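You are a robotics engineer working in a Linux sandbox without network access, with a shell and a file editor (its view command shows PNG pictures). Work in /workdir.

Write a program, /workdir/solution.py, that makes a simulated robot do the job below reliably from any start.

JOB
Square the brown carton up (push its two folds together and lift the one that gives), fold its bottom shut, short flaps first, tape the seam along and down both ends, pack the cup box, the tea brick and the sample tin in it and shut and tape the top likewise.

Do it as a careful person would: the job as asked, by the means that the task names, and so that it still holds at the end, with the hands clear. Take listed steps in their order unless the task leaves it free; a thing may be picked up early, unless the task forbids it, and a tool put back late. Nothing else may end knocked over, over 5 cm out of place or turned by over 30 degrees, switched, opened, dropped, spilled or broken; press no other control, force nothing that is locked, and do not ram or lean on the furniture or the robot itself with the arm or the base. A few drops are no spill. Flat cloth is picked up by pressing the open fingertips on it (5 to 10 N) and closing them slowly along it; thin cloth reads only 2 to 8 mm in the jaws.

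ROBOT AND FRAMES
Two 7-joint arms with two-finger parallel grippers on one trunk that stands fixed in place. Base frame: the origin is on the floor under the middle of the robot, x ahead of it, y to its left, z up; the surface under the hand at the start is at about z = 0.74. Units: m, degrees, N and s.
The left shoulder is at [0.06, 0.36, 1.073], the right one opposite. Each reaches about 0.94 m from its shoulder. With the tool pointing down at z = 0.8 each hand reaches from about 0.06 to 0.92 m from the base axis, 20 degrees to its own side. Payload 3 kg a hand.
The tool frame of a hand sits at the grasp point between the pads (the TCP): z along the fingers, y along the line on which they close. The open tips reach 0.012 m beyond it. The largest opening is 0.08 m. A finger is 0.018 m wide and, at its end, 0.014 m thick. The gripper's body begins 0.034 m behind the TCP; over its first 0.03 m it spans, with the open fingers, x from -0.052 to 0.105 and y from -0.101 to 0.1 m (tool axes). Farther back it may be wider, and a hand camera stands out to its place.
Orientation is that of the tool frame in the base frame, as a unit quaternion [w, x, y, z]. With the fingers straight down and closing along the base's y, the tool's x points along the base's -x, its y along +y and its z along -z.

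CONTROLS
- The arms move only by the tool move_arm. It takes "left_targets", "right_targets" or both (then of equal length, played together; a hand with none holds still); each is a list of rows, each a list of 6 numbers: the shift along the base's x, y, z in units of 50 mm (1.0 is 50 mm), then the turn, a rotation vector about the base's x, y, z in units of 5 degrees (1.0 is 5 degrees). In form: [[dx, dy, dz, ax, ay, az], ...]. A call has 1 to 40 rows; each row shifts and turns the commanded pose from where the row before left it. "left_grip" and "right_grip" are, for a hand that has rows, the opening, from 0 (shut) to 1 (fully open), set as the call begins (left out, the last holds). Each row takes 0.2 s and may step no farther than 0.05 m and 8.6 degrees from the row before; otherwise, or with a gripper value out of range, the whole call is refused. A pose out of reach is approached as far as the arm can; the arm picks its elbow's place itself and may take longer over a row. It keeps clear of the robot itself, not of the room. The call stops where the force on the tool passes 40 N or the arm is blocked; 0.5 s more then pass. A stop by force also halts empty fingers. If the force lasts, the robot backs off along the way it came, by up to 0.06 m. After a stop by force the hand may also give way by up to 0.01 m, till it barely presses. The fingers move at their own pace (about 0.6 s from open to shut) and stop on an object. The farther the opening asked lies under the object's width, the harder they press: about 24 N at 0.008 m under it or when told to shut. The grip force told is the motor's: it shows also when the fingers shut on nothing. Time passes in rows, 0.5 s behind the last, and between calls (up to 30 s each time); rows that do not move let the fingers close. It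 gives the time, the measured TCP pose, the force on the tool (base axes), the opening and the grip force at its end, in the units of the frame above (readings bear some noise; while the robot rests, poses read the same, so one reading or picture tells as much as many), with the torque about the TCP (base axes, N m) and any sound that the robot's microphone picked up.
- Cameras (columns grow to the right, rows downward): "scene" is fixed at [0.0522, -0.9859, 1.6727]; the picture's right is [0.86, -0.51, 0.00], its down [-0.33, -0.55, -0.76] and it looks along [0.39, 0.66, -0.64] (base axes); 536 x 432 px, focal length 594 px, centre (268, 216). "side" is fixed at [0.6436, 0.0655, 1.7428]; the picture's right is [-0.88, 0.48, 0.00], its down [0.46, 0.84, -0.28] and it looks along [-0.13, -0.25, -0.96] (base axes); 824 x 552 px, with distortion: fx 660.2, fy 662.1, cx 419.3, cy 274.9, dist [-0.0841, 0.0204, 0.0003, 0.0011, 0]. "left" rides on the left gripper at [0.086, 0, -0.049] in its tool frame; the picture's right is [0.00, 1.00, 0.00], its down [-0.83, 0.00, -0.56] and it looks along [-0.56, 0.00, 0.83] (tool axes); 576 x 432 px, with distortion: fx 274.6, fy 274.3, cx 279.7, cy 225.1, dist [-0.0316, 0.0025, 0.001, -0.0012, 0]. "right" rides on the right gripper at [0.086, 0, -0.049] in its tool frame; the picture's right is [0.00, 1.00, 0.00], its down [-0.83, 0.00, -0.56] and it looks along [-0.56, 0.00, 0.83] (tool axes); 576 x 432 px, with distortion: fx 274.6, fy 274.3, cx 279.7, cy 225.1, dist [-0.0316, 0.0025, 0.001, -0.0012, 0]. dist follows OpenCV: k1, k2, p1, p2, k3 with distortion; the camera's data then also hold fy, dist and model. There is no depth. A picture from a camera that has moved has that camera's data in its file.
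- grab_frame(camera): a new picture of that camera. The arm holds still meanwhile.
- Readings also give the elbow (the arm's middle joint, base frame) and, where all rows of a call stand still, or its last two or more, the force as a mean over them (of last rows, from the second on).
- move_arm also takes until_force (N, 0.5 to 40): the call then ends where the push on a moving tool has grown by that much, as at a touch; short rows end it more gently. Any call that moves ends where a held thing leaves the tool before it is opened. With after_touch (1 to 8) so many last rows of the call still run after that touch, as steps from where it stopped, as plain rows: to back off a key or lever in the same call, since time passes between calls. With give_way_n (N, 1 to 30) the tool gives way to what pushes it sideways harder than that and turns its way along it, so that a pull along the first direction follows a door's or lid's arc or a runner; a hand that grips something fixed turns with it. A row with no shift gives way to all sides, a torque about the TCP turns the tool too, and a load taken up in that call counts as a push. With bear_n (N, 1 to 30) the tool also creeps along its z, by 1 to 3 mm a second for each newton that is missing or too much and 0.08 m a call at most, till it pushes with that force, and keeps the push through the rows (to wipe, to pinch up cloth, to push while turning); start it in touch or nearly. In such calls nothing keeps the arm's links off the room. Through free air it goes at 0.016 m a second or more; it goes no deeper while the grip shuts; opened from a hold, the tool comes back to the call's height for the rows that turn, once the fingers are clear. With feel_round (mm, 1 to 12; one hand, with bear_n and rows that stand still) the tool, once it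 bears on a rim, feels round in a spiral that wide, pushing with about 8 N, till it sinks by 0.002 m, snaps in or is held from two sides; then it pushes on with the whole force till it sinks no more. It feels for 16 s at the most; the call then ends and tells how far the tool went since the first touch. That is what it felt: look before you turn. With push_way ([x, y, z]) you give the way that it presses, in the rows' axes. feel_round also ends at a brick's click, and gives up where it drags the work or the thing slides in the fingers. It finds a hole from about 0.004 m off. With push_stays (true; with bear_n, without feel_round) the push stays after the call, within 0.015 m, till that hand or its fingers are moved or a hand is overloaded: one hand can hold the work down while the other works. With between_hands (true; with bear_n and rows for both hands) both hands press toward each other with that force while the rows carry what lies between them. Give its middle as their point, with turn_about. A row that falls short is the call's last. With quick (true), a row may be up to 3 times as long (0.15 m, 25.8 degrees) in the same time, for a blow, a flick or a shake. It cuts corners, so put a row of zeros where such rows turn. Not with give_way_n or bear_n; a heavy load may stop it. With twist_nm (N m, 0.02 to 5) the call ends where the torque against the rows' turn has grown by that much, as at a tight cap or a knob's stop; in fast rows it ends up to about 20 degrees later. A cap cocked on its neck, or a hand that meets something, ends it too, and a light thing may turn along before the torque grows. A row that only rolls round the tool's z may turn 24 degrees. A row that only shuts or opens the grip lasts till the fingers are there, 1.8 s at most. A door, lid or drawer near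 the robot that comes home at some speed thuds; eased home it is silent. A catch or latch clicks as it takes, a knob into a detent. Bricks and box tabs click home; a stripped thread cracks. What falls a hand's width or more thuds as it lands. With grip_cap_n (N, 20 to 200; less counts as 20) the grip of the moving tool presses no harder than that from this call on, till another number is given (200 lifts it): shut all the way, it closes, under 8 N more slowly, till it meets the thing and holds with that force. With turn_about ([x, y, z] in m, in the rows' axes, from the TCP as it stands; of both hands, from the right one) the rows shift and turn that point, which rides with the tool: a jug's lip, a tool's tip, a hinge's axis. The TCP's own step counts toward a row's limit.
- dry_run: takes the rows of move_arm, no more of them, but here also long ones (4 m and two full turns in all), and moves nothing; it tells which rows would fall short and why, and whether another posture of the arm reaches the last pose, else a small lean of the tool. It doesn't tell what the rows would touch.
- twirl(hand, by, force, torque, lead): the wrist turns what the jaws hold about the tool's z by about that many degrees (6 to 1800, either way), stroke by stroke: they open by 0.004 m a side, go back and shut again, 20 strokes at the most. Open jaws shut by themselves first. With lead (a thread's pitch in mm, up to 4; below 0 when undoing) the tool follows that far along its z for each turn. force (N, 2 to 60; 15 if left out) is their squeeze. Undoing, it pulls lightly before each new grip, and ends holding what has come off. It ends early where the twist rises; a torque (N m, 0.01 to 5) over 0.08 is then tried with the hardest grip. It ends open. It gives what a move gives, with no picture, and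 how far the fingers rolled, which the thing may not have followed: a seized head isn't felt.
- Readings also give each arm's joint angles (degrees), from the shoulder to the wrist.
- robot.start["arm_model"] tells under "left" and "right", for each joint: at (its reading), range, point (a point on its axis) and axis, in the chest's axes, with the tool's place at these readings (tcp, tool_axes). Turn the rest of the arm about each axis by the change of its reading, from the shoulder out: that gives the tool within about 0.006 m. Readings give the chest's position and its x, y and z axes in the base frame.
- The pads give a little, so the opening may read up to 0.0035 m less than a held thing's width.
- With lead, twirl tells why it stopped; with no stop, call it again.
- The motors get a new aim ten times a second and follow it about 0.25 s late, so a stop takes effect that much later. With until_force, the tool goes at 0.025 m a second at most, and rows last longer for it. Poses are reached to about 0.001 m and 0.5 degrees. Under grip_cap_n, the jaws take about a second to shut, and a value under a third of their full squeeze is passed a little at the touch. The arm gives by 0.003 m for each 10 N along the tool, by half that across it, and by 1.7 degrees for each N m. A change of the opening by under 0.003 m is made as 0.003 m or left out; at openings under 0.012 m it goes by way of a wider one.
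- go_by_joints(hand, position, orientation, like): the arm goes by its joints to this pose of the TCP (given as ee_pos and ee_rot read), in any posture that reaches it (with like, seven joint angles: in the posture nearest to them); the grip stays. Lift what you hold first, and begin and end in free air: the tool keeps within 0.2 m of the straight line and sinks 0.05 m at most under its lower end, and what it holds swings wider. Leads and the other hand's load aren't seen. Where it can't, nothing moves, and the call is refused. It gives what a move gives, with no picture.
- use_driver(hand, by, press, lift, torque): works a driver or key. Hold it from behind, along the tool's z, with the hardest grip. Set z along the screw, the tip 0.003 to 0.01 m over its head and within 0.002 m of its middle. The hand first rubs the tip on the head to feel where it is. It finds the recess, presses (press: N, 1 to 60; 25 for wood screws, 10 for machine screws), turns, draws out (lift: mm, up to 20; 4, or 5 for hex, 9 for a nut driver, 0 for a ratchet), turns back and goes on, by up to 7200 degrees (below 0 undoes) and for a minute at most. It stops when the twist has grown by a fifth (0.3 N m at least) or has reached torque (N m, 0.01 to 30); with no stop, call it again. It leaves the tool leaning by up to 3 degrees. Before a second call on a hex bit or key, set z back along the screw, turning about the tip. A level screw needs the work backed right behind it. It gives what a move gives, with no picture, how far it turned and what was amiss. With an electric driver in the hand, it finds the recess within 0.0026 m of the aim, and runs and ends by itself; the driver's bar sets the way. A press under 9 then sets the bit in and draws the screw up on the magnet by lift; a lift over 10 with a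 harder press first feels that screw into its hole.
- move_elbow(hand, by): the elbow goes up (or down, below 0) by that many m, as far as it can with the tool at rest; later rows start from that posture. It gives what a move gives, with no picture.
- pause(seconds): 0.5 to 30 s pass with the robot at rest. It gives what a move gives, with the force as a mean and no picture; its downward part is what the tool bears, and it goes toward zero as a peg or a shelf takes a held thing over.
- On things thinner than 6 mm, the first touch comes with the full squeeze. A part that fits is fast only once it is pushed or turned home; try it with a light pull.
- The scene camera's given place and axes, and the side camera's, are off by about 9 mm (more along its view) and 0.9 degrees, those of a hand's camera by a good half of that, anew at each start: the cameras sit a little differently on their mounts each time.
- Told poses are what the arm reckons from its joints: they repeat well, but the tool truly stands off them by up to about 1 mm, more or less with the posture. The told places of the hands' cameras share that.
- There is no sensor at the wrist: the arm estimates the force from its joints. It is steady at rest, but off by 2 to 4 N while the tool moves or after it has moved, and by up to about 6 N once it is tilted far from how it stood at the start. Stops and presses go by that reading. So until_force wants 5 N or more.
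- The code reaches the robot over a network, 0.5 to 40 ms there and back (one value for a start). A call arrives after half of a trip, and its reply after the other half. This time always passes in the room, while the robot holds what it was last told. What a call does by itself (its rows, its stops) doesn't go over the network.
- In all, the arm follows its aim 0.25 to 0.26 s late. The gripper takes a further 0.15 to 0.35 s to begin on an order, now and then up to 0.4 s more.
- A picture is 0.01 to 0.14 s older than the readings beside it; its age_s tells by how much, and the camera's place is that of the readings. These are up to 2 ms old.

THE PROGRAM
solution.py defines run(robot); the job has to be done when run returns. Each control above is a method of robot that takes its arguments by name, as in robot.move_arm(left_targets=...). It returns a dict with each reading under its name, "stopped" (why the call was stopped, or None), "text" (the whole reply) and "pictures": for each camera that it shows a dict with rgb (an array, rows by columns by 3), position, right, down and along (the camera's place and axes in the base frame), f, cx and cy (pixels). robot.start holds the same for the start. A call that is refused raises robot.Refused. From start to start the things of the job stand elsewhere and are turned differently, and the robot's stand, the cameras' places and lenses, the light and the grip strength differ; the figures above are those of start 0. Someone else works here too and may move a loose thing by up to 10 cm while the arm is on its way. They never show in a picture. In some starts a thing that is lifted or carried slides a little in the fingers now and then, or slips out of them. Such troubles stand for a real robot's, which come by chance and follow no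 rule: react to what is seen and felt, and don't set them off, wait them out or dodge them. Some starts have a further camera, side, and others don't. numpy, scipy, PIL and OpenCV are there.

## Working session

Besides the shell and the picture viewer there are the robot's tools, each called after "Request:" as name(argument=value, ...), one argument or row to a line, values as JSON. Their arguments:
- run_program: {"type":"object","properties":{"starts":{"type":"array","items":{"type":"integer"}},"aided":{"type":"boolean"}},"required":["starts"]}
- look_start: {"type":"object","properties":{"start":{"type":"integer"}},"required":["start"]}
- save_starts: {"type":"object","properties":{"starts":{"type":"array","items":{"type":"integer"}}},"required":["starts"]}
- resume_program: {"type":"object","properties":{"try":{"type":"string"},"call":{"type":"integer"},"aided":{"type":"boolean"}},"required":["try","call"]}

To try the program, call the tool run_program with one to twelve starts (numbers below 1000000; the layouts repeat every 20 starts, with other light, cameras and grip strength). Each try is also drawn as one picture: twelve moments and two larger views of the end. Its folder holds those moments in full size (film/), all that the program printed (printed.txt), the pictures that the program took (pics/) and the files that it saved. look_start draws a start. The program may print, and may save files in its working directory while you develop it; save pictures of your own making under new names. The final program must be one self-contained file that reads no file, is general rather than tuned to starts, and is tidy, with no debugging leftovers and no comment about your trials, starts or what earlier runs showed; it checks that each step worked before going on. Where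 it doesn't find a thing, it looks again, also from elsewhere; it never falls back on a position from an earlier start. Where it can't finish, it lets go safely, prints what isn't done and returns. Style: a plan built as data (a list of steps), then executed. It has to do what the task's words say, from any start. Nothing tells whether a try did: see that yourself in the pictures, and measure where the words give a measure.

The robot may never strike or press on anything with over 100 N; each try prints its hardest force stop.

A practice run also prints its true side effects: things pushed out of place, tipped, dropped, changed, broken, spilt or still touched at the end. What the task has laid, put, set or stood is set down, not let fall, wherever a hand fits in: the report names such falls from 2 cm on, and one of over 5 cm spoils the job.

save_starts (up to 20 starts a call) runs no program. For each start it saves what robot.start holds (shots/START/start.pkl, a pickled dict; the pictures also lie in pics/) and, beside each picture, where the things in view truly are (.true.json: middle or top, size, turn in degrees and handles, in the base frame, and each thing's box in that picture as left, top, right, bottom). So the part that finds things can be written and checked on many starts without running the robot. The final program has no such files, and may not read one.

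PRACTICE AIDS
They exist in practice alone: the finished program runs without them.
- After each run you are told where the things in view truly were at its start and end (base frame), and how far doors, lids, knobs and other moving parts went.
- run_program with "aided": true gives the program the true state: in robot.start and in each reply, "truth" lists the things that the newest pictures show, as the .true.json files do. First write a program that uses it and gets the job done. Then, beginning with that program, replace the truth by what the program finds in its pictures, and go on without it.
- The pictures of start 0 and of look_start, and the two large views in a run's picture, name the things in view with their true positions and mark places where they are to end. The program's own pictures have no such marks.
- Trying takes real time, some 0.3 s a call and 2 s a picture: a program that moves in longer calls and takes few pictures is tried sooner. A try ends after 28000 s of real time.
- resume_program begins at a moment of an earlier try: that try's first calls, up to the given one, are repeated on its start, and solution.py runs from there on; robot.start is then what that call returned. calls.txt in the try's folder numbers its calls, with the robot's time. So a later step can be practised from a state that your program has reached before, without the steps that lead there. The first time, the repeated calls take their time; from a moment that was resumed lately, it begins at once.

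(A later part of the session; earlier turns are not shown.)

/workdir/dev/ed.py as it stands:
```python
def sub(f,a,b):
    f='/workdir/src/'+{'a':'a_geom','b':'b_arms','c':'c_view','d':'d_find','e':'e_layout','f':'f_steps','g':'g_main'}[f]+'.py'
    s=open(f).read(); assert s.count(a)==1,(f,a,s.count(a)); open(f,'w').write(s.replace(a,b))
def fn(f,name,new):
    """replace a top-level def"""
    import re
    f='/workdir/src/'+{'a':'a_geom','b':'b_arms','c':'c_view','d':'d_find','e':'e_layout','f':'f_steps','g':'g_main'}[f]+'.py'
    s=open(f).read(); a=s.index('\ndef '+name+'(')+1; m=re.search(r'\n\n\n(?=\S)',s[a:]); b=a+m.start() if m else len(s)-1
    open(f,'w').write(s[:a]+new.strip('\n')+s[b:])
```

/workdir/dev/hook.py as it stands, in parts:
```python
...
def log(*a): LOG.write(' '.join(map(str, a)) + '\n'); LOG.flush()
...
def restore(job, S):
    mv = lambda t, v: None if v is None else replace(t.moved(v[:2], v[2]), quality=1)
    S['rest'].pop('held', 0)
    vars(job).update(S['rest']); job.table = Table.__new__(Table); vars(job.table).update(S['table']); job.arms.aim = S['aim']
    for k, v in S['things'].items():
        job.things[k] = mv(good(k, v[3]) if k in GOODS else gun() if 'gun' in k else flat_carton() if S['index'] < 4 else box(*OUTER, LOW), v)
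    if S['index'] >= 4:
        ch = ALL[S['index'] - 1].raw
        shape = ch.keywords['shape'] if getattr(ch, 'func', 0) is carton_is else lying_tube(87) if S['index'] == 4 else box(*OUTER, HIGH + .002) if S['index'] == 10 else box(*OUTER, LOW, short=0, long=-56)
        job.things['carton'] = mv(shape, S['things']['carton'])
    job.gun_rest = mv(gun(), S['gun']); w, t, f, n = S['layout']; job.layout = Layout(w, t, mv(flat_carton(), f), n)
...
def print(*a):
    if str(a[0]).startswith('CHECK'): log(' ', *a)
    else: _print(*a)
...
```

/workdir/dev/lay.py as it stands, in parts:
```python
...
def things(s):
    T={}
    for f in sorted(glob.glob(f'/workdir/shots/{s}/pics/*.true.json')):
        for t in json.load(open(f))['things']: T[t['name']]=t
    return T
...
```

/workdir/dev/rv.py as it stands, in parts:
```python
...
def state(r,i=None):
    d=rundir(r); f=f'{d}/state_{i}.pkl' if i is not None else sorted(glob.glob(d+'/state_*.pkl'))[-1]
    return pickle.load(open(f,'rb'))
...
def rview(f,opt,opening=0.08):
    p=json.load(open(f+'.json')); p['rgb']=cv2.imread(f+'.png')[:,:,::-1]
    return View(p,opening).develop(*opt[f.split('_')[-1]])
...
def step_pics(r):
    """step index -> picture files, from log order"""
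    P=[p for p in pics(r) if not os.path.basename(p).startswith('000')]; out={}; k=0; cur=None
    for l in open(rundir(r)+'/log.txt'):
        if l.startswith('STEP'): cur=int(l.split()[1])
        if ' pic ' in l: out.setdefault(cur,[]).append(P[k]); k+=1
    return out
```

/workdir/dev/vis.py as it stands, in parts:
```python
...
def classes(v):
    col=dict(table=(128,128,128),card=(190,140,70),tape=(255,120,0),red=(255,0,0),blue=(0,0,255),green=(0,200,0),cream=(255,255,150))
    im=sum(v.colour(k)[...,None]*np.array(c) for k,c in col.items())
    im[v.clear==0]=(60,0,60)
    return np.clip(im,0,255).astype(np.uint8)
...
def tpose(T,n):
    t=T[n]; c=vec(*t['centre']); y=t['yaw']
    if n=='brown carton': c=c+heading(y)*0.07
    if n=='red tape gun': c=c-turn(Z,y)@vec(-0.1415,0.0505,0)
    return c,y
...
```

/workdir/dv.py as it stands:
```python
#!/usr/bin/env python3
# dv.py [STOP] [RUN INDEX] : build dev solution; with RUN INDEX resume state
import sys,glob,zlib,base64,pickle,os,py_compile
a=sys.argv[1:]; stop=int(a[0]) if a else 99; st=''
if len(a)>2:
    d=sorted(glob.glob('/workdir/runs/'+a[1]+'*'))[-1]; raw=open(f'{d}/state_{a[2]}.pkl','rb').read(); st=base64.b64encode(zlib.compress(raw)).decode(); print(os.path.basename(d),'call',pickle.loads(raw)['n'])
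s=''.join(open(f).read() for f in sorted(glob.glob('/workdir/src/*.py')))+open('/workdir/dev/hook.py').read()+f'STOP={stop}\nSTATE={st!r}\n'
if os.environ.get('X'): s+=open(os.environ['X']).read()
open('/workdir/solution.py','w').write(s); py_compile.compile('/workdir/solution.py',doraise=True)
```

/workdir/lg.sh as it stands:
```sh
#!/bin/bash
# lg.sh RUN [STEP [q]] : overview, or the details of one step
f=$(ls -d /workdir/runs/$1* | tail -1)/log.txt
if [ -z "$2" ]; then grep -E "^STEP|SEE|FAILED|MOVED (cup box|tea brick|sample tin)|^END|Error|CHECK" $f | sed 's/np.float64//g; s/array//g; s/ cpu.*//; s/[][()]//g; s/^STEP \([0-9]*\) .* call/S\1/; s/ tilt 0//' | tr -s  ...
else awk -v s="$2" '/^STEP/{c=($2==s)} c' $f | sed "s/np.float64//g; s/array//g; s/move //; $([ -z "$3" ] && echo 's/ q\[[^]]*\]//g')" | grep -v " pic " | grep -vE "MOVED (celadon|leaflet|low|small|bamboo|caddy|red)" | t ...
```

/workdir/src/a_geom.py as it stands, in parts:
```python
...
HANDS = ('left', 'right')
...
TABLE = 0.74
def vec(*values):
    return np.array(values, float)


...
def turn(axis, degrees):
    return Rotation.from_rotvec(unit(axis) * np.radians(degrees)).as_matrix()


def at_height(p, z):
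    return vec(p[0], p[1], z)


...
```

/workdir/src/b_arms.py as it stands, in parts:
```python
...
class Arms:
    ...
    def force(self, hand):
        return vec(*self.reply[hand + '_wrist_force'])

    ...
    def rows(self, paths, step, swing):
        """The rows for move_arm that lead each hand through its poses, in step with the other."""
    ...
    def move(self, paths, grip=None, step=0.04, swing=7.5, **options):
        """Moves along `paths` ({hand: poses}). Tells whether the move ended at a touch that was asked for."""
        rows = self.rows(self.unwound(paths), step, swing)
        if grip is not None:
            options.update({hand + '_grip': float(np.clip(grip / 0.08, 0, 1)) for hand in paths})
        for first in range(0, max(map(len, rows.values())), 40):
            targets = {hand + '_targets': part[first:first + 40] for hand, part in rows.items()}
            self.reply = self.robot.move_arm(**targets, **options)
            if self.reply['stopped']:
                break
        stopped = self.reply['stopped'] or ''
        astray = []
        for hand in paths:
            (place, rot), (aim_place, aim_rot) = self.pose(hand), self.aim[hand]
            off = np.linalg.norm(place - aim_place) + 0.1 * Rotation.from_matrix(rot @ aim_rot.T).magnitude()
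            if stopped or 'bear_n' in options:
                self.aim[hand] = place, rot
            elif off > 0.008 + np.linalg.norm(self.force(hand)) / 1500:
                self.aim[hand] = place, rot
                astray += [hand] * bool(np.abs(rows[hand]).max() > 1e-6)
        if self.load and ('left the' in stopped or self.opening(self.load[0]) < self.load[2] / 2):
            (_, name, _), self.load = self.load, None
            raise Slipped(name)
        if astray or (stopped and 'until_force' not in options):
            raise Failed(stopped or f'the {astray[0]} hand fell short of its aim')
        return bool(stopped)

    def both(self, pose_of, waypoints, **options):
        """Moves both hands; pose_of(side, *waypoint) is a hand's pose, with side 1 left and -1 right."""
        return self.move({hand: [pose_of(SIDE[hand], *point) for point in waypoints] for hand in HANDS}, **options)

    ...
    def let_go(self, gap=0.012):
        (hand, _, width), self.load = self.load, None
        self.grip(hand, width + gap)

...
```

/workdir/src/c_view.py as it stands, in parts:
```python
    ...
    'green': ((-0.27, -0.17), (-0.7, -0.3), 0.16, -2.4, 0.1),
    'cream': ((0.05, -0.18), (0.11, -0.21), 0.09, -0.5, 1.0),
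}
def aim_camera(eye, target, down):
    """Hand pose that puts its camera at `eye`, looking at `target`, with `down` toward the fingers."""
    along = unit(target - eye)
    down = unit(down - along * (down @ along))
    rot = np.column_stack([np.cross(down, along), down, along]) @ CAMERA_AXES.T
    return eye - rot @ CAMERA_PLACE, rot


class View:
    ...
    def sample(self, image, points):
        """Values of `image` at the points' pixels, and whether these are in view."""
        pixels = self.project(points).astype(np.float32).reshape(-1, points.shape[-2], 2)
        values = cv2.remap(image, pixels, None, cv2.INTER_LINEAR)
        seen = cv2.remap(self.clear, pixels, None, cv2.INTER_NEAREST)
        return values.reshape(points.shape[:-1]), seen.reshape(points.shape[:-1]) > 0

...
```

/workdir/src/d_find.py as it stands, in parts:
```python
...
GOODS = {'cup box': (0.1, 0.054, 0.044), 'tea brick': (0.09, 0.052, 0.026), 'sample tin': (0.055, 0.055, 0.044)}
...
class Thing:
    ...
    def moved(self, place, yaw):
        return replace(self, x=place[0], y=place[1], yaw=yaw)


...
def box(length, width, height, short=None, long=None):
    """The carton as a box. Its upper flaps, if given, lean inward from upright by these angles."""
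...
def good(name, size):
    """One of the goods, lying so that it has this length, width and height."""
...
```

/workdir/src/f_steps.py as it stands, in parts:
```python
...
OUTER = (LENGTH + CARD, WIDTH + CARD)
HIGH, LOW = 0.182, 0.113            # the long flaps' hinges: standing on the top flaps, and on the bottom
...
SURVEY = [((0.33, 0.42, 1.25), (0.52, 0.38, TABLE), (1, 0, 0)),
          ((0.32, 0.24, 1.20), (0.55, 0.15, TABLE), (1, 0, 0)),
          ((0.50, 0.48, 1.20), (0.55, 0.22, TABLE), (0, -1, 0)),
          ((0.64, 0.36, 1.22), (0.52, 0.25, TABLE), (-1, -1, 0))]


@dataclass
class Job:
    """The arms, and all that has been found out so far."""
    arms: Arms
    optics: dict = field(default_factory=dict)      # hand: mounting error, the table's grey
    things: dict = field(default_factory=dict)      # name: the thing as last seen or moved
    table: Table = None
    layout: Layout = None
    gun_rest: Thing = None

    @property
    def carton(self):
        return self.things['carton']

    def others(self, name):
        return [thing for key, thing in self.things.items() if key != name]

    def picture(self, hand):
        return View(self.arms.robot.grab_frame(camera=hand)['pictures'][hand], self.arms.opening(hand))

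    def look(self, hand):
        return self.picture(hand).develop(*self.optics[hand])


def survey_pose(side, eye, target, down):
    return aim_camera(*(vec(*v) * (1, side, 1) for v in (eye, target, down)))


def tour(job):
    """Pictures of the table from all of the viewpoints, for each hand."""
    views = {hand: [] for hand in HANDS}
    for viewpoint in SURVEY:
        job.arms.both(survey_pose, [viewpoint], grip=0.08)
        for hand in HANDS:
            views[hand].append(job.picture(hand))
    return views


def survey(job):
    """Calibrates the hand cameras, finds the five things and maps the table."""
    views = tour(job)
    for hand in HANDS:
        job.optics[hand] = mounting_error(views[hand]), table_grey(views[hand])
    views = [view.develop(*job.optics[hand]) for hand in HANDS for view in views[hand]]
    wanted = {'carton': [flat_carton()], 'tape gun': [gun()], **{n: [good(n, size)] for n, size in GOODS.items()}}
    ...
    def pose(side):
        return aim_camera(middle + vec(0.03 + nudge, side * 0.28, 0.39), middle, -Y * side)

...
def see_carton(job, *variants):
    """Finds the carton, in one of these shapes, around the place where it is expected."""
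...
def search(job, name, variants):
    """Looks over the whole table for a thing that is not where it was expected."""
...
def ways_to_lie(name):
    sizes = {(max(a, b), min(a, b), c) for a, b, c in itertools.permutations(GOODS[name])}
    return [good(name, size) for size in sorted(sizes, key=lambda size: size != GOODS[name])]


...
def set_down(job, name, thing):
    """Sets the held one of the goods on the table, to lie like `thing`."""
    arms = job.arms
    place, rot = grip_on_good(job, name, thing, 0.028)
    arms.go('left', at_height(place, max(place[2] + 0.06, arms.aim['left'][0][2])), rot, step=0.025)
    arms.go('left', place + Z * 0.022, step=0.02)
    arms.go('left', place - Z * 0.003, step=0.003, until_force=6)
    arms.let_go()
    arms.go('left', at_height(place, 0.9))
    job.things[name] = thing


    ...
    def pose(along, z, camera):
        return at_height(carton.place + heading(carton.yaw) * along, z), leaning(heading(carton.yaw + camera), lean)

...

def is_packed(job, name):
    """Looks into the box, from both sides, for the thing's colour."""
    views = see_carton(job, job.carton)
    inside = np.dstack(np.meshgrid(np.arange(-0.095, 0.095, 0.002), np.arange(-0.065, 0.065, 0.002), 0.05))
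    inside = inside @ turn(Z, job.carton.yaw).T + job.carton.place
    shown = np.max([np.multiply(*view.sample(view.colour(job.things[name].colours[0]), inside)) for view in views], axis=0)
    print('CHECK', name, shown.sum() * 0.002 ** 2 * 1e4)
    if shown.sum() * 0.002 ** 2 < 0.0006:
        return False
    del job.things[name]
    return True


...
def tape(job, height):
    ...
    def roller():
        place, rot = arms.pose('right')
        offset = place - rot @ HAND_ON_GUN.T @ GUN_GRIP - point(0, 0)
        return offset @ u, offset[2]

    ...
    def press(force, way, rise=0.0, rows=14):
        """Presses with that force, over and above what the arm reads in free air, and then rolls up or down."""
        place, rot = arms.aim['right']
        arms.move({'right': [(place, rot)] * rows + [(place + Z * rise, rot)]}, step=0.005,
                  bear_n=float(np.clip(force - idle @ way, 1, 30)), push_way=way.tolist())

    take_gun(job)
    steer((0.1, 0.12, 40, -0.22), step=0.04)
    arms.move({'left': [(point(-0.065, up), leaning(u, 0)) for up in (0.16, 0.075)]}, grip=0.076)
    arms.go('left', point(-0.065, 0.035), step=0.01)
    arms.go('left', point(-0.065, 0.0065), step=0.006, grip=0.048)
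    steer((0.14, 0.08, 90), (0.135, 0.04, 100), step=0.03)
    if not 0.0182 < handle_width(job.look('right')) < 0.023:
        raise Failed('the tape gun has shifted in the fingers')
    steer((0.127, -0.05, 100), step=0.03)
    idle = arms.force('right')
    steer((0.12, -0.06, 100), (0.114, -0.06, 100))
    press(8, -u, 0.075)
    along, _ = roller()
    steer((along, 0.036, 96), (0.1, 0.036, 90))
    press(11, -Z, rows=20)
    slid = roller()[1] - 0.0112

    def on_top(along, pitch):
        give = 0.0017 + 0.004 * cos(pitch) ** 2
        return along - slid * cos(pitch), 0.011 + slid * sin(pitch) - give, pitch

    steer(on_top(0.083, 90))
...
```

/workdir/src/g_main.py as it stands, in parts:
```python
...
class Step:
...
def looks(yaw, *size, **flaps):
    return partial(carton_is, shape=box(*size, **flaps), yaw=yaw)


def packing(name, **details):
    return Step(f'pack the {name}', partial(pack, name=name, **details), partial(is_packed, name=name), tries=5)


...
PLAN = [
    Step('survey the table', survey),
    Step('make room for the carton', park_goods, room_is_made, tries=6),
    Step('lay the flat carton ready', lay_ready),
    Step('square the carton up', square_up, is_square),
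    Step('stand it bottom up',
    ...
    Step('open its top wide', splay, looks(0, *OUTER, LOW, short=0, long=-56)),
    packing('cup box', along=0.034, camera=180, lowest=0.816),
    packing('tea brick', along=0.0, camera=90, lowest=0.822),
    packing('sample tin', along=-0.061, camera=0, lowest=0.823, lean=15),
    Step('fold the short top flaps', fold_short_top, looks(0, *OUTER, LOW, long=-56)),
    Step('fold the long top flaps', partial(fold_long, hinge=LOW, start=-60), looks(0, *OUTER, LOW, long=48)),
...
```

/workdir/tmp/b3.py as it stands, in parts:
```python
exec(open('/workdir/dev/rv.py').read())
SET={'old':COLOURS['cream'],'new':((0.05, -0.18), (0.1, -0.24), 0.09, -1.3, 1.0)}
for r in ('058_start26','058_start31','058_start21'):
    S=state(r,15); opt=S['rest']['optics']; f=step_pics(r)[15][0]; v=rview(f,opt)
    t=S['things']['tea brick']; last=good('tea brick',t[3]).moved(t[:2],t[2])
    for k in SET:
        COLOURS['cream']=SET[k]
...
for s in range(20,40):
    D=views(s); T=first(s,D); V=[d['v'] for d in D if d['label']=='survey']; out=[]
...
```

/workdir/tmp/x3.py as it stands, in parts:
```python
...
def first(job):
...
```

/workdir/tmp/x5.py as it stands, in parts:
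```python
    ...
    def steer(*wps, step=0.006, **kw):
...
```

```bash
cd /workdir && cat > tmp/e1.py <<'EOF'
exec(open('/workdir/dev/ed.py').read())
sub('c',"'cream': ((0.05, -0.18), (0.11, -0.21), 0.09, -0.5, 1.0),","'cream': ((0.05, -0.18), (0.1, -0.24), 0.09, -1.3, 1.0),")
sub('b',"""            elif off > 0.008 + np.linalg.norm(self.force(hand)) / 1500:
                self.aim[hand] = place, rot
                astray += [hand] * bool(np.abs(rows[hand]).max() > 1e-6)
""","""            elif off > 0.008 + np.linalg.norm(self.force(hand)) / 1500 and np.abs(rows[hand]).max() > 1e-6:
                self.aim[hand] = place, rot
                astray.append(hand)
""")
sub('f',"""    arms.let_go()
    arms.move({'left': [pose(along, 0.872, camera)""","""    arms.let_go()
    del job.things[name]
    arms.move({'left': [pose(along, 0.872, camera)""")
fn('f','is_packed','''
def area_shown(job, views, colour, xs, height):
    """The area in which the views show that colour on a level strip across the box."""
    strip = np.dstack(np.meshgrid(np.arange(*xs, 0.002), np.arange(-0.065, 0.065, 0.002), height))
    strip = strip @ turn(Z, job.carton.yaw).T + job.carton.place
    shown = np.max([np.multiply(*view.sample(view.colour(colour), strip)) for view in views], axis=0)
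    print('CHECK', colour, shown.sum() * 0.002 ** 2 * 1e4)
    return shown.sum() * 0.002 ** 2


def is_packed(job, name):
    """Looks into the box for the thing's colour. One that was not let go there is first looked for on the table."""
    if name in job.things:
        with suppress(Failed):
            if job.things[name].quality == 0:
                search(job, name, ways_to_lie(name))
            return False
    lost = job.things[name] = good(name, GOODS[name])
    if area_shown(job, see_carton(job, job.carton), lost.colours[0], (-0.095, 0.095), 0.05) < 0.0004:
        return False
    del job.things[name]
    return True


def goods_are_covered(job):
    """Looks whether the short top flaps hide the goods that lie at the two ends of the box."""
    views = see_carton(job, box(*OUTER, LOW, long=-56))
    return all(area_shown(job, views, colour, xs, LOW) < 0.00015
               for colour in ('blue', 'green') for xs in ((-0.095, -0.045), (0.045, 0.095)))
''')
sub('g',"fold_short_top, looks(0, *OUTER, LOW, long=-56))","fold_short_top, goods_are_covered)")
sub('f',"""    steer((0.14, 0.08, 90), (0.135, 0.04, 100), step=0.03)""","""    steer((0.14, 0.08, 90), (0.135, 0.04, 90), step=0.03)""")
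sub('f',"""    steer((0.127, -0.05, 100), step=0.03)
    idle = arms.force('right')
    steer((0.12, -0.06, 100), (0.114, -0.06, 100))
    press(8, -u, 0.075)
    along, _ = roller()
    steer((along, 0.036, 96), (0.1, 0.036, 90))""","""    steer((0.129, -0.05, 80), step=0.03)
    idle = arms.force('right')
    steer((0.12, -0.06, 80), (0.114, -0.06, 80))
    press(8, -u, 0.075)
    along, _ = roller()
    steer((along, 0.036, 84), (0.1, 0.036, 90))""")
EOF
python3 tmp/e1.py && cat > tmp/b4.py <<'EOF'
exec(open('/workdir/dev/rv.py').read())
class J: pass
for r in ('058_start21','058_start26','058_start31'):
    for st in (14,15,16,17):
        S=state(r,st+1 if st<17 else 17); opt=S['rest']['optics']; fs=step_pics(r)[st]; fs=fs[:2] if st==17 else fs[-2:]
        V=[rview(f,opt) for f in fs]; j=J(); c=S['things']['carton']; j.carton=box(*OUTER,LOW,long=-56).moved(c[:2],c[2])
        import io,contextlib
        with contextlib.redirect_stdout(io.StringIO()):
            a=[area_shown(j,V,k,(-0.095,0.095),0.05)*1e4 for k in('blue','cream','green')]
            b=[area_shown(j,V,k,xs,LOW)*1e4 for k in('blue','green') for xs in((-0.095,-0.045),(0.045,0.095))]
        print(r,st,np.array(a),np.array(b))
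EOF
python3 tmp/b4.py
```

```text
058_start21 14 [ 48.6 127.7   0. ] [ 0.  21.9  0.   0. ]
058_start21 15 [ 24.8 165.1   0. ] [ 0.  21.5  0.   0. ]
058_start21 16 [ 24.9 159.    9. ] [ 0.  21.4  6.3  0. ]
058_start21 17 [  0.4 153.6   0. ] [0. 0. 0. 0.]
058_start26 14 [ 47.7 107.2   0. ] [ 0.  24.5  0.   0. ]
058_start26 15 [ 48.  104.2   0. ] [ 0.  24.5  0.   0. ]
058_start26 16 [ 48.5 108.4  13.2] [ 0.  24.4  7.5  0. ]
058_start26 17 [22.9 95.6  0.6] [0. 0. 0. 0.]
058_start31 14 [ 47.4 106.3   0. ] [ 0.  21.9  0.   0. ]
058_start31 15 [ 26.2 138.2   0. ] [ 0.  21.3  0.   0. ]
058_start31 16 [ 25.8 137.4  10.3] [ 0.  21.5  7.8  0. ]
058_start31 17 [  1.6 121.5   0. ] [0. 0. 0. 0.]
```

```bash
cd /workdir && cat > tmp/b5.py <<'EOF'
exec(open('/workdir/dev/rv.py').read())
ims=[]
for r,st in (('058_start21',16),('058_start26',16),('058_start31',16)):
    S=state(r,st+1); opt=S['rest']['optics']; fs=step_pics(r)[st][-2:]
    for f in fs[:1]:
        v=rview(f,opt); ims.append(np.vstack([cv2.resize(I[110:330,150:430],None,fx=1.6,fy=1.6) for I in (v.rgb,classes(v))]))
cv2.imwrite('tmp/t.png',np.hstack(ims)[:,:,::-1])
EOF
python3 tmp/b5.py
```

```text
(no output)
```

View /workdir/tmp/t.png

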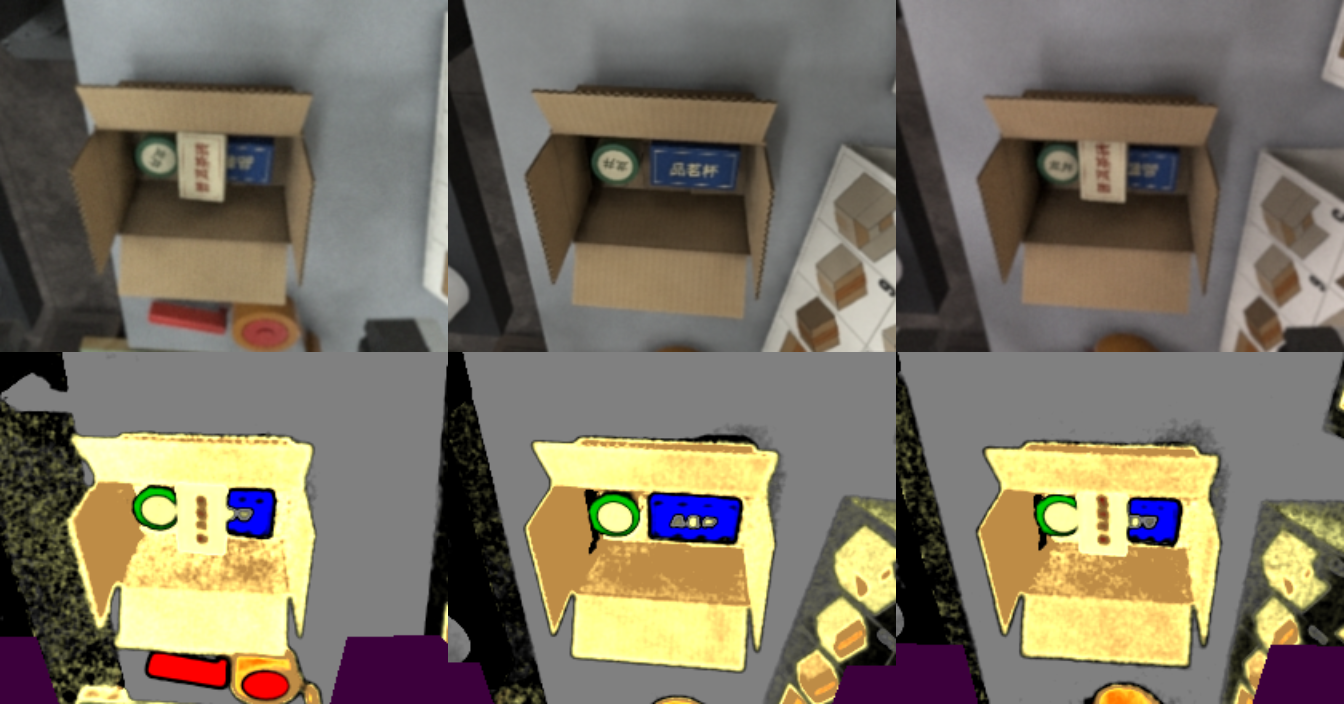

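```bash
cd /workdir && cat > tmp/b6.py <<'EOF'
exec(open('/workdir/dev/rv.py').read())
np.set_printoptions(precision=2)
def stat(v,P):
    t=np.stack([v.sample(np.ascontiguousarray(I),P)[0].ravel() for I in (v.tint[...,0],v.tint[...,1],v.light)],1); return np.median(t,0)
for r in ('058_start21','058_start31'):
    S=state(r,17); opt=S['rest']['optics']; c=S['things']['carton']; o=vec(c[0],c[1],TABLE)
    for f in step_pics(r)[16][-2:]:
        v=rview(f,opt); g=lambda xs,ys,z: np.dstack(np.meshgrid(np.linspace(*xs,9),np.linspace(*ys,9),z)).reshape(1,-1,3)+o
        print(r,f[-5:],'brick',stat(v,g((-.02,.02),(-.02,.02),.075)),'flap',stat(v,g((-.05,.05),(.09,.11),.133)),stat(v,g((-.05,.05),(-.09,-.11),.133)))
for s in range(20,40,2):
    D=views(s); T=first(s,D); out=[]
    for n,z,h in (('tea brick',.026,(.04,.02)),('brown carton',.01,(.1,.1))):
        c,y=tpose(T,n); P=np.dstack(np.meshgrid(np.linspace(-h[0],h[0],15),np.linspace(-h[1],h[1],15),z)).reshape(1,-1,3)@turn(Z,y).T+at_height(c,TABLE)
        a=np.array([stat(d['v'],P) for d in D if d['label']=='survey' and d['v'].sample(d['v'].light,P)[1].all()])
        out+=[a.min(0),a.max(0)]
    print(s,*out)
EOF
python3 tmp/b6.py
```

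```text
058_start21 _left brick [ 0.1  -0.19  0.26] flap [ 0.17 -0.28  0.01] [ 0.16 -0.27  0.08]
058_start21 right brick [ 0.09 -0.17  0.21] flap [ 0.18 -0.26 -0.05] [ 0.17 -0.25  0.02]
058_start31 _left brick [ 0.1  -0.19  0.21] flap [ 0.2  -0.27 -0.01] [ 0.2  -0.27  0.06]
058_start31 right brick [ 0.1  -0.19  0.1 ] flap [ 0.18 -0.27 -0.13] [ 0.18 -0.27 -0.03]
20 [ 0.08 -0.19  0.34] [ 0.1  -0.18  0.49] [ 0.19 -0.31 -0.14] [ 0.22 -0.31  0.03]
22 [ 0.08 -0.18  0.4 ] [ 0.1  -0.17  0.53] [ 0.21 -0.31 -0.13] [ 0.23 -0.3   0.07]
24 [ 0.09 -0.19  0.4 ] [ 0.11 -0.18  0.51] [ 0.21 -0.32 -0.14] [ 0.22 -0.3   0.02]
26 [ 0.08 -0.18  0.44] [ 0.1  -0.17  0.52] [ 0.2  -0.31 -0.11] [ 0.22 -0.31  0.07]
28 [ 0.09 -0.21  0.06] [ 0.12 -0.16  0.4 ] [ 0.2  -0.31 -0.09] [ 0.24 -0.27  0.09]
30 [ 0.08 -0.18  0.39] [ 0.1  -0.18  0.54] [ 0.21 -0.31 -0.25] [ 0.23 -0.31 -0.02]
32 [ 0.07 -0.19  0.22] [ 0.09 -0.18  0.44] [ 0.19 -0.32 -0.03] [ 0.2  -0.31  0.07]
34 [ 0.07 -0.19  0.31] [ 0.09 -0.18  0.48] [ 0.2  -0.32 -0.08] [ 0.2  -0.31  0.12]
36 [ 0.02 -0.18  0.4 ] [ 0.1  -0.16  0.48] [ 0.2  -0.31 -0.09] [ 0.22 -0.3   0.03]
38 [ 0.07 -0.19  0.31] [ 0.11 -0.17  0.55] [ 0.19 -0.31 -0.09] [ 0.22 -0.31  0.09]
```

```bash
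cd /workdir && python3 - <<'EOF'
exec(open('/workdir/dev/ed.py').read())
sub('c',"'cream': ((0.05, -0.18), (0.1, -0.24), 0.09, -1.3, 1.0),","'cream': ((0.085, -0.18), (0.05, -0.225), 0.08, -1.3, 1.0),")
EOF
sed -i "s/^SET=.*/SET={'new':COLOURS['cream']}/" tmp/b3.py; python3 tmp/b3.py; python3 tmp/b4.py
```

```text
058_start26 new [-1.3 -0.4  0. ] 0.2 0.93
058_start31 new [-1.2 -1.4  0. ] 0.3 0.83
058_start21 new [ 0. -1.  0.] 104.9 0.94
20 [ 1  0  0 97] [ 0  1  0 97] [ 0  1 -1 94] [-1  1 -1 95] |
21 [ 0  0  0 93] [-1  0  0 95] [ 0 -1  0 93] [-1  0  0 95] |
22 [ 1  3  1 88] [-2 -2  0 90] [ 1  2  0 93] [ 1  2  0 92] |
23 [ 1  0 -1 97] [-1 -2  0 98] [ 0  0  0 94] [ 0  0  0 94] |
24 [-1 -2  0 94] [-1 -2  0 97] [ 0 -1  0 94] [-1 -1  0 94] |
25 [-1  0  0 97] [-1  1  0 94] [-1  1  0 94] [-1  1  0 95] |
26 [ 0  1 -1 97] [ 2 -2  0 92] [ 0  0  0 94] [-1  0  0 95] |
27 [ 0  0  0 97] [ 1  1  0 95] [ 0 -1  0 94] [ 0 -1  0 95] |
28 [ 0 -1  0 96] [ 1  1  0 97] [-1 -1  0 94] [-1  0  0 96] |
29 [ 3  1  0 97] [-2  1  0 94] [ 2  1  0 93] [ 2  1  0 95] |
30 [ 0 -1  0 97] [ 0  0  0 97] [-1  0  0 93] [-1  0  0 95] |
31 [-1  0 -1 96] [ 0 -1  0 91] [ 0  0  1 93] [-2  1  1 65] |
32 [ 0  1  0 97] [ 2  1  0 93] [ 1  1  0 87] [ 1  1  0 90] |
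33 [ 0  0  0 97] [ 0  0  0 94] |
34 [ 0  1  0 97] [ 1 -1  0 94] [ 0 -1  0 94] [ 0 -1  0 95] |
35 [-1 -1  0 97] [-1  1  0 97] [-2  1  0 94] [-2  1  0 95] |
36 [ 2 -1  0 97] [ 0 -2  0 95] [ 0  2  0 94] [ 0  2  0 95] |
37 [-2  2  1 95] [-1 -1  0 97] [ 0  1  0 94] [ 0  1  0 95] |
38 [ 0 -1  0 96] [-2 -2  0 95] [ 1 -1  0 94] [ 1  0  0 95] |
39 [-1 -1  1 97] [-1 -2  0 88] [-2  0  0 94] [-1  0  0 95] |
{'cup box low', 'flat low', 'cup box', 'sample tin', 'gun', 'survey', 'sample tin low', 'flat', 'tea brick', 'tea brick low', 'gun low'}
058_start21 14 [48.6 39.6  0. ] [ 0.  21.9  0.   0. ]
058_start21 15 [24.8 96.9  0. ] [ 0.  21.5  0.   0. ]
058_start21 16 [ 24.9 104.4   9. ] [ 0.  21.4  6.3  0. ]
058_start21 17 [ 0.4 78.3  0. ] [0. 0. 0. 0.]
058_start26 14 [47.7 19.4  0. ] [ 0.  24.5  0.   0. ]
058_start26 15 [48.  17.8  0. ] [ 0.  24.5  0.   0. ]
058_start26 16 [48.5 38.7 13.2] [ 0.  24.4  7.5  0. ]
058_start26 17 [22.9  9.8  0.6] [0. 0. 0. 0.]
058_start31 14 [47.4 28.1  0. ] [ 0.  21.9  0.   0. ]
058_start31 15 [26.2 75.7  0. ] [ 0.  21.3  0.   0. ]
058_start31 16 [25.8 87.2 10.3] [ 0.  21.5  7.8  0. ]
058_start31 17 [ 1.6 58.4  0. ] [0. 0. 0. 0.]
```

```bash
cd /workdir && sed -i "s/^class J: pass/class J: pass\nCOLOURS['cream']=((0.085, -0.18), (0.085, -0.18), 0.07, -0.25, 1.0)/" tmp/b4.py; python3 tmp/b4.py
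```

```text
058_start21 14 [48.6  5.   0. ] [ 0.  21.9  0.   0. ]
058_start21 15 [24.8 64.   0. ] [ 0.  21.5  0.   0. ]
058_start21 16 [24.9 72.7  9. ] [ 0.  21.4  6.3  0. ]
058_start21 17 [ 0.4 57.5  0. ] [0. 0. 0. 0.]
058_start26 14 [47.7  2.3  0. ] [ 0.  24.5  0.   0. ]
058_start26 15 [48.   1.9  0. ] [ 0.  24.5  0.   0. ]
058_start26 16 [48.5 15.7 13.2] [ 0.  24.4  7.5  0. ]
058_start26 17 [22.9  2.   0.6] [0. 0. 0. 0.]
058_start31 14 [47.4  3.   0. ] [ 0.  21.9  0.   0. ]
058_start31 15 [26.2 54.9  0. ] [ 0.  21.3  0.   0. ]
058_start31 16 [25.8 65.6 10.3] [ 0.  21.5  7.8  0. ]
058_start31 17 [ 1.6 45.4  0. ] [0. 0. 0. 0.]
```

```bash
cd /workdir && cat > tmp/e2.py <<'EOF'
exec(open('/workdir/dev/ed.py').read())
sub('c',"""0.08, -1.3, 1.0),
""","""0.08, -1.3, 1.0),
    'lit cream': ((0.085, -0.18), (0.085, -0.18), 0.07, -0.25, 1.0),
""")
fn('f','is_packed','''
def is_packed(job, name, colour):
    """Looks into the box for the thing's colour. Let go in there, it may lie hidden, if it is not on the table."""
    if area_shown(job, see_carton(job, job.carton), colour, (-0.095, 0.095), 0.05) > GOODS[name][0] ** 2 / 6:
        job.things.pop(name, None)
    elif name not in job.things:
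        with suppress(Failed):
            search(job, name, ways_to_lie(name))
    return name not in job.things
''')
sub('g','''def packing(name, **details):
    return Step(f'pack the {name}', partial(pack, name=name, **details), partial(is_packed, name=name), tries=5)''',
'''def packing(name, colour, **details):
    return Step(f'pack the {name}', partial(pack, name=name, **details),
                partial(is_packed, name=name, colour=colour), tries=6)''')
sub('g',"packing('cup box', along","packing('cup box', 'blue', along")
sub('g',"packing('tea brick', along","packing('tea brick', 'lit cream', along")
sub('g',"packing('sample tin', along","packing('sample tin', 'green', along")
EOF
python3 tmp/e2.py; python3 - <<'EOF'
s=open('/workdir/dev/hook.py').read()
s=s.replace("box(*OUTER, HIGH + .002) if S['index'] == 10 else box(*OUTER, LOW, short=0, long=-56)","box(*OUTER, HIGH + .002) if S['index'] == 10 else box(*OUTER, LOW, long=-56) if S['index'] == 18 else box(*OUTER, LOW, short=0, long=-56)")
open('/workdir/dev/hook.py','w').write(s)
EOF
./dv.py 99 058_start28 9
```

```text
058_start28 call 104
```

Request:
resume_program(
  try="058_start28",
  call=104,
  aided=true,
)

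```text
start 28: the program ran to its end; ended at 619 s after 202 calls; force stops 0; side effects: cup box was let fall 4 cm into its place; sample tin was let fall 4 cm into its place; picture: runs/061_start28/film.png
truly, at the start (base frame, m): brown carton middle [0.483, 0.077, 0.742], turned -83.0 degrees; cup box middle [0.354, 0.256, 0.762], turned 41.0 degrees; brown carton inside top [0.434, 0.07, 0.813], turned -83.0 degrees; tea brick middle [0.471, 0.273, 0.753], turned 115.0 degrees; sample tin middle [0.657, 0.276, 0.762], turned -41.0 degrees; leaflet middle [0.825, -0.081, 0.873], turned -81.0 degrees; brown carton back top flap middle [0.591, -0.05, 0.751], turned to 0.0 degrees (shut 90.0, open 0.0); brown carton right top flap middle [0.591, -0.081, 0.744], turned to -0.0 degrees (shut 90.0, open 0.0); brown carton back wall middle [0.501, -0.062, 0.751], turned to 178.0 degrees (shut 90.0, open 0.0); brown carton front top flap middle [0.573, 0.089, 0.742], turned to 0.0 degrees (shut 90.0, open 0.0); brown carton right wall middle [0.505, -0.092, 0.744], turned to 2.0 degrees (shut 90.0, open 0.0); brown carton left top flap middle [0.566, 0.118, 0.748], turned to 0.0 degrees (shut 90.0, open 0.0); celadon cup middle [0.445, 0.47, 0.755], turned 90.0 degrees; small caddy middle [0.523, 0.415, 0.765], turned 90.0 degrees; caddy stopper middle [0.523, 0.49, 0.751], turned 90.0 degrees; brown carton left wall middle [0.479, 0.107, 0.748], turned to 2.0 degrees (shut 90.0, open 0.0)
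truly, at the end (base frame, m): brown carton middle [0.523, -0.095, 0.797], turned -153.0 degrees; cup box middle [0.518, -0.02, 0.769], turned -153.0 degrees; brown carton inside top [0.49, -0.031, 0.748], turned -153.0 degrees; tea brick middle [0.483, -0.032, 0.802], turned 118.0 degrees; sample tin middle [0.44, -0.061, 0.769], turned -108.0 degrees; brown carton left top flap middle [0.547, -0.004, 0.849], turned to 90.0 degrees (shut 90.0, open 0.0); brown carton right top flap middle [0.428, -0.062, 0.849], turned to 90.0 degrees (shut 90.0, open 0.0); brown carton back top flap middle [0.469, -0.002, 0.853], turned to 90.3 degrees (shut 90.0, open 0.0); brown carton front top flap middle [0.507, -0.064, 0.853], turned to 90.3 degrees (shut 90.0, open 0.0); brown carton left wall middle [0.578, 0.014, 0.797], turned to 87.5 degrees (shut 90.0, open 0.0); brown carton right wall middle [0.397, -0.079, 0.797], turned to 87.5 degrees (shut 90.0, open 0.0); brown carton back wall middle [0.452, 0.03, 0.797], turned to 92.5 degrees (shut 90.0, open 0.0); brown carton left bottom flap middle [0.547, -0.004, 0.745], turned to 89.7 degrees (shut 90.0, open 0.0); brown carton back bottom flap middle [0.469, -0.002, 0.742], turned to 90.0 degrees (shut 90.0, open 0.0); brown carton front bottom flap middle [0.507, -0.064, 0.742], turned to 90.0 degrees (shut 90.0, open 0.0); red tape gun middle [0.481, -0.406, 0.769], turned 0.0 degrees
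truly, parts that move: brown carton back top flap turns from 90 (shut) to 0 (open) degrees: 0 at the start, -97.9 to 90.3 on the way, 90.3 at the end; brown carton right top flap turns from 90 (shut) to 0 (open) degrees: -0 at the start, -3 to 143.5 on the way, 90 at the end; brown carton back wall turns from 90 (shut) to 0 (open) degrees: 178 at the start, 45 to 178 on the way, 92.5 at the end; brown carton front top flap turns from 90 (shut) to 0 (open) degrees: 0 at the start, -98.3 to 90.3 on the way, 90.3 at the end; brown carton right wall turns from 90 (shut) to 0 (open) degrees: 2 at the start, 2 to 135 on the way, 87.5 at the end; brown carton left top flap turns from 90 (shut) to 0 (open) degrees: 0 at the start, -2.2 to 144.1 on the way, 90 at the end; brown carton left wall turns from 90 (shut) to 0 (open) degrees: 2 at the start, 2 to 135 on the way, 87.5 at the end; brown carton left bottom flap turns from 90 (shut) to 0 (open) degrees: 0 at the start, 0 to 149.1 on the way, 89.7 at the end
All steps are done.
```

```bash
cd /workdir && ./lg.sh 061 | cut -c1-400
```

```text
S9 104 t=185 | SEE tape gun q0.93 err -0.3 -1.8 -0.2 | CHECK handle 21.0 | SEE carton 0.486 -0.032 27.6 q0.88 2. 82. 80. err -0. , -0.3, 0.2 bbf=90 fbf=90 lbf=90 rbf=90 rw=87 | CHECK tape 69 69 69 69 70 69 69 68 69 68 67 68 69 69 69 70 66 38 35 20 18 16 17 17 17 17 15 16 6 1 | CHECK tape 65 65 66 67 68 67 67 68 67 67 70 68 70 67 70 67 56 57 69 58 53 51 51 48 46 43 31 12 0 0
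S10 147 t=287 | SEE carton 0.502 -0.067 -0.4 q0.88 3. err 1. , 0.5, -0.1 bbf=90 fbf=90 lbf=90 rbf=90 rw=87
S11 155 t=298 | SEE carton 0.500 -0.070 -0.2 q0.76 -1. err 34.6, -2.4, -0.2 bbf=90 fbf=90 rbf=90 rw=87
S12 164 t=314 | SEE carton 0.502 -0.068 -0.5 q0.90 -2. 1. 1. 2. -0. err 1.5, -0.3, 0.1 rw=87
S13 174 t=333 | SEE carton 0.501 -0.067 -0.4 q0.88 -2. -59. -58. 1. -0. err 1. , -0.4, 0.2 btf=-56 ftf=-57 rw=87
S14 183 t=355 | SEE cup box q0.77 err -0.8 -1.1 -0.5 | MOVED cup box 0.536 -0.069 0.803 0.536 -0.07 0.769 180.0 0 | SEE carton 0.501 -0.067 -0.4 q0.86 -2. -60. -58. 1. -0. err 1.2, -0.3, 0.1 btf=-56 ftf=-57 rw=87 | CHECK blue 48.346767
S15 200 t=387 | SEE tea brick q0.95 err 1.2 -0.8 0.2 | MOVED tea brick 0.502 -0.065 0.81 0.498 -0.065 0.802 89.0 4 | SEE carton 0.503 -0.067 -1.1 q0.88 -2. -60. -57. -1. -2. err 1.1, 0. , 0.0 btf=-56 ftf=-56 rw=87 | CHECK lit cream 56.332104
S16 218 t=416 | SEE sample tin q0.95 err 1.4 -2.2 55.2 | MOVED sample tin 0.446 -0.067 0.808 0.447 -0.069 0.769 -137.0 0 | SEE carton 0.503 -0.067 -1.1 q0.88 -2. -60. -58. -1. -2. err 1.2, 0. , -0.0 btf=-56 ftf=-57 rw=87 | CHECK green 8.662592
S17 235 t=445 | SEE carton 0.504 -0.068 -3.1 q0.89 -2. -61. -58. err 0.6, -0.3, -0.0 btf=-56 ftf=-57 ltf=87 rtf=86 rw=87 | CHECK blue 0.0 | CHECK blue 0.0 | CHECK green 0.0 | CHECK green 0.0
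S18 245 t=475 | MOVED cup box 0.538 -0.072 0.769 0.537 -0.082 0.771 177.0 5 | MOVED tea brick 0.501 -0.065 0.802 0.5 -0.076 0.803 88.0 5 | MOVED sample tin 0.449 -0.068 0.769 0.449 -0.078 0.77 -138.0 1 | SEE carton 0.504 -0.075 -3.0 q0.92 -2. 55. 58. err 1.1, -0.8, 0.1 btf=43 ftf=47 ltf=88 rtf=88 rw=87
S19 254 t=504 | MOVED cup box 0.537 -0.079 0.769 0.519 -0.019 0.769 -153.0 4 | MOVED tea brick 0.501 -0.072 0.802 0.484 -0.032 0.802 118.0 4 | MOVED sample tin 0.449 -0.075 0.769 0.44 -0.06 0.769 -108.0 0 | SEE carton 0.488 -0.033 27.3 q0.94 -2. 43. 48. err 1. , -0.6, 0.1 btf=43 ftf=47 ltf=88 rtf=88 rw=87
S20 262 t=516 | SEE tape gun q0.92 err -0.5 -0.9 -0.1 | CHECK handle 21.2 | SEE carton 0.489 -0.033 27.4 q0.94 -3. 81. 82. err 1.2, -0.5, 0.2 btf=90 ftf=90 ltf=90 rtf=90 rw=87 | CHECK tape 67 68 69 68 69 67 69 69 67 67 69 67 68 67 68 70 58 39 28 25 24 25 23 23 22 25 26 29 29 29 | CHECK tape 64 66 66 67 67 68 67 68 66 69 69 68 68 68 68 69 68 42 49 37 34 31 28 28 26 26 25 24 23 23 |END call 306 None
```

```bash
cd /workdir && ls runs/058_start26; cat runs/058_start26/printed.txt; ./lg.sh 058_start26 15 | head -22; ./lg.sh 058_start31 | head -8 | cut -c1-700;  ./lg.sh 061 18; ./lg.sh 061 17
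```

```text
calls.txt
film
film.png
log.txt
pics
printed.txt
solution.py
state_0.pkl
state_1.pkl
state_10.pkl
state_11.pkl
state_12.pkl
state_13.pkl
state_14.pkl
state_15.pkl
state_16.pkl
state_17.pkl
state_2.pkl
state_3.pkl
state_4.pkl
state_5.pkl
state_6.pkl
state_7.pkl
state_8.pkl
state_9.pkl
pack the cup box: the left hand fell short of its aim
pack the tea brick: the tea brick slipped out of the fingers
pack the sample tin: the left hand fell short of its aim
Not done: fold the short top flaps; fold the long top flaps; set it for taping the top; tape the top
STEP 15 pack the tea brick call 245 t=458
 .246 462s l[0.652 0.223 1. ] F[ 0 -1 0] g78 
 .247 464s l[0.652 0.223 0.829] F[2 0 0] g78 
 locate cream 0.6578 0.2235 -0.1 q0.66 []
 SEE tea brick q0.66 err [ 7.8 -0.5] -0.1 tilt 0
 .249 466s l[0.658 0.223 0.829] F[ 1 -1 -1] g70 
 .250 467s l[0.658 0.223 0.766] F[-1 0 1] g70 
 .251 468s l[0.658 0.223 0.766] F[-1 0 0] g51 
 .252 470s paus l[0.658 0.223 0.766] F[-1 0 0] g51 r[ 0.491 -0.254 1.174] F[0 2 0] g80 
 .253 471s l[0.658 0.223 0.82 ] F[ 0 0 -1] g18 row 4 (left hand): the held thing left the tool; the comman 
 FAILED the tea brick slipped out of the fingers
 .254 472s l[0.658 0.223 0.82 ] F[ 0 0 -1] g30 
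 .255 474s l[0.657 0.224 1. ] F[1 1 1] g30 
 .256 475s r[ 0.491 -0.254 1.174] F[-1 2 0] g80 
 .257 476s r[ 0.491 -0.254 1.201] F[-1 1 -2] g80 
 .258 479s l[0.49 0.131 1.173] F[ 0 0 -1] g80 r[ 0.491 -0.254 1.174] F[-1 2 1] g80 
 locate card 0.4639 -0.0614 -0.3 q0.93 [ -2. -55. -55. 1. -0.]
 SEE carton 0.464 -0.061 -0.3 q0.93 [ -2. -55. -55. 1. -0.] err (([ 0.9, -0.9]), (0.0)) btf=-56 ftf=-56 rw=87 cpu 1.0
 CHECK tea brick 79.887276

S0 0 t=0
S1 12 t=9 | SEE cup box q0.87 err -0.8 -2.2 0.1 | SEE tea brick q0.94 err -0.8 -0.5 0.8 | SEE sample tin q0.91 err -0.9 -1.7 82.3
S2 51 t=72 | SEE carton 0.458 -0.262 -127.0 q0.94 err -1.1, 0.9, 0.0 rw=2 | SEE carton 0.476 -0.180 -92.4 q0.97 err -0.8, 0.6, 0.6 rw=2
S3 62 t=89 | SEE carton 0.479 -0.121 -92.1 q0.91 85. err 1.9, 63.7, -0.1 rw=83
S4 98 t=143 | SEE carton 0.478 -0.126 -88.8 q0.92 5. 1. -0. -3. -1. err 0.5, 0.2, 0.3 rw=85
S5 108 t=161 | SEE carton 0.482 -0.125 -88.4 q0.92 2. -1. 0. err 0.2, 0.6, -0.1 lbf=90 rbf=90 rw=88
S6 117 t=187 | SEE carton 0.477 -0.128 -0.1 q0.93 2. -0. -0. err -0. , -0.5, -0.1 lbf=90 rbf=90 rw=87
STEP 18 fold the long top flaps call 245 t=475
 .246 479s l[0.513 0.1 0.867] F[0 0 0] g32 r[ 0.495 -0.235 0.867] F[3 3 3] g32 
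 MOVED cup box [ 0.538 -0.072 0.769] [ 0.537 -0.082 0.771] 177.0 5
 MOVED tea brick [ 0.501 -0.065 0.802] [ 0.5 -0.076 0.803] 88.0 5
 MOVED sample tin [ 0.449 -0.068 0.769] [ 0.449 -0.078 0.77 ] -138.0 1
 .247 483s l[ 0.509 -0.001 0.9 ] F[ 0 4 -1] g32 r[ 0.501 -0.134 0.9 ] F[ 1 -2 3] g32 btf=12 ftf=38 
 .248 485s l[ 0.508 -0.035 0.874] F[0 6 6] g32 r[ 0.503 -0.099 0.872] F[ 2 -2 8] g32 btf=83 ftf=87 ltf=89 rtf=89 
 .249 498s paus l[ 0.508 -0.035 0.873] F[0 5 5] g32 r[ 0.503 -0.099 0.871] F[ 2 -2 7] g32 
 .250 500s l[ 0.508 -0.015 0.923] F[0 0 0] g32 r[ 0.501 -0.121 0.922] F[2 3 2] g32 btf=43 ftf=47 
 .251 501s l[0.512 0.055 1.013] F[ 0 -1 0] g32 r[ 0.498 -0.191 1.012] F[0 2 3] g32 
 .252 504s l[0.532 0.126 1.173] F[0 0 0] g80 r[ 0.531 -0.261 1.172] F[-2 -1 1] g80 
 locate card 0.5041 -0.0753 -3.0 q0.92 [-2. 55. 58.]
 SEE carton 0.504 -0.075 -3.0 q0.92 [-2. 55. 58.] err (([ 1.1, -0.8]), (0.1)) btf=43 ftf=47 ltf=88 rtf=88 rw=87 cpu 1.5
STEP 17 fold the short top flaps call 235 t=445
 .236 449s l[0.362 0.107 1.099] F[0 0 0] g32 r[ 0.646 -0.24 1.099] F[-1 -1 0] g32 
 .237 451s l[ 0.374 -0.064 0.905] F[ 0 -1 0] g32 r[ 0.634 -0.069 0.904] F[ 1 0 -1] g32 
 .238 454s l[ 0.438 -0.064 0.868] F[3 3 7] g32 r[ 0.571 -0.068 0.867] F[-4 -3 8] g32 ltf=84 rtf=84 
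 .239 457s l[ 0.428 -0.065 0.838] F[3 0 6] g32 r[ 0.58 -0.067 0.84 ] F[-8 -2 15] g31 ltf=143 rtf=143 
 .240 469s paus l[ 0.428 -0.065 0.837] F[4 0 5] g32 r[ 0.58 -0.067 0.839] F[-8 -2 14] g32 
 .241 471s l[ 0.382 -0.064 1.018] F[ 0 -1 -2] g32 r[ 0.625 -0.069 1.018] F[ 1 0 -1] g32 ltf=87 rtf=86 
 .242 472s l[0.362 0.107 1.098] F[ 1 0 -1] g32 r[ 0.645 -0.24 1.098] F[ 0 -2 -3] g32 
 .243 475s l[0.53 0.127 1.173] F[-1 1 0] g80 r[ 0.53 -0.26 1.172] F[-1 0 0] g80 
 locate card 0.5041 -0.0678 -3.1 q0.89 [ -2. -61. -58.]
 SEE carton 0.504 -0.068 -3.1 q0.89 [ -2. -61. -58.] err (([ 0.6, -0.3]), (-0.0)) btf=-56 ftf=-57 ltf=87 rtf=86 rw=87 cpu 0.7
 CHECK blue 0.0
 CHECK blue 0.0
 CHECK green 0.0
 CHECK green 0.0
```

```bash
cd /workdir && cat > tmp/e3.py <<'EOF'
exec(open('/workdir/dev/ed.py').read())
sub('f',"""(-1, -1, 0))]

""","""(-1, -1, 0))]
SURVEY_SHIFTS = [(0, 0, 0), (0.05, -0.05, -0.05), (-0.02, 0.1, 0.02)]

""")
sub('f',"""    gun_rest: Thing = None
""","""    gun_rest: Thing = None
    tours: int = 0
""")
fn('f','survey_pose','')
fn('f','tour','''
def tour(job):
    """Pictures of the table from all of the viewpoints, for each hand. Each tour is shifted against the last."""
    shift = vec(*SURVEY_SHIFTS[job.tours % len(SURVEY_SHIFTS)])
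    job.tours += 1

    def pose(side, eye, target, down):
        return aim_camera(*(v * (1, side, 1) for v in (eye + shift, target + shift * (1, 1, 0), vec(*down))))

    views = {hand: [] for hand in HANDS}
    for viewpoint in SURVEY:
        job.arms.both(pose, [viewpoint], grip=0.08)
        for hand in HANDS:
            views[hand].append(job.picture(hand))
    return views
''')
import re
p='/workdir/src/f_steps.py'; s=open(p).read(); open(p,'w').write(re.sub(r'\n{4,}','\n\n\n',s))
EOF
python3 tmp/e3.py; cat > tmp/x6.py <<'EOF'
def probe(job):
    for k in range(3):
        survey(job); log('  SEE', {k: (round(t.x, 3), round(t.y, 3), round(t.yaw), round(t.quality,2)) for k, t in job.things.items()}, job.layout.work)
PLAN[0].action = probe
EOF
X=tmp/x6.py ./dv.py 1
```

```text
(no output)
```

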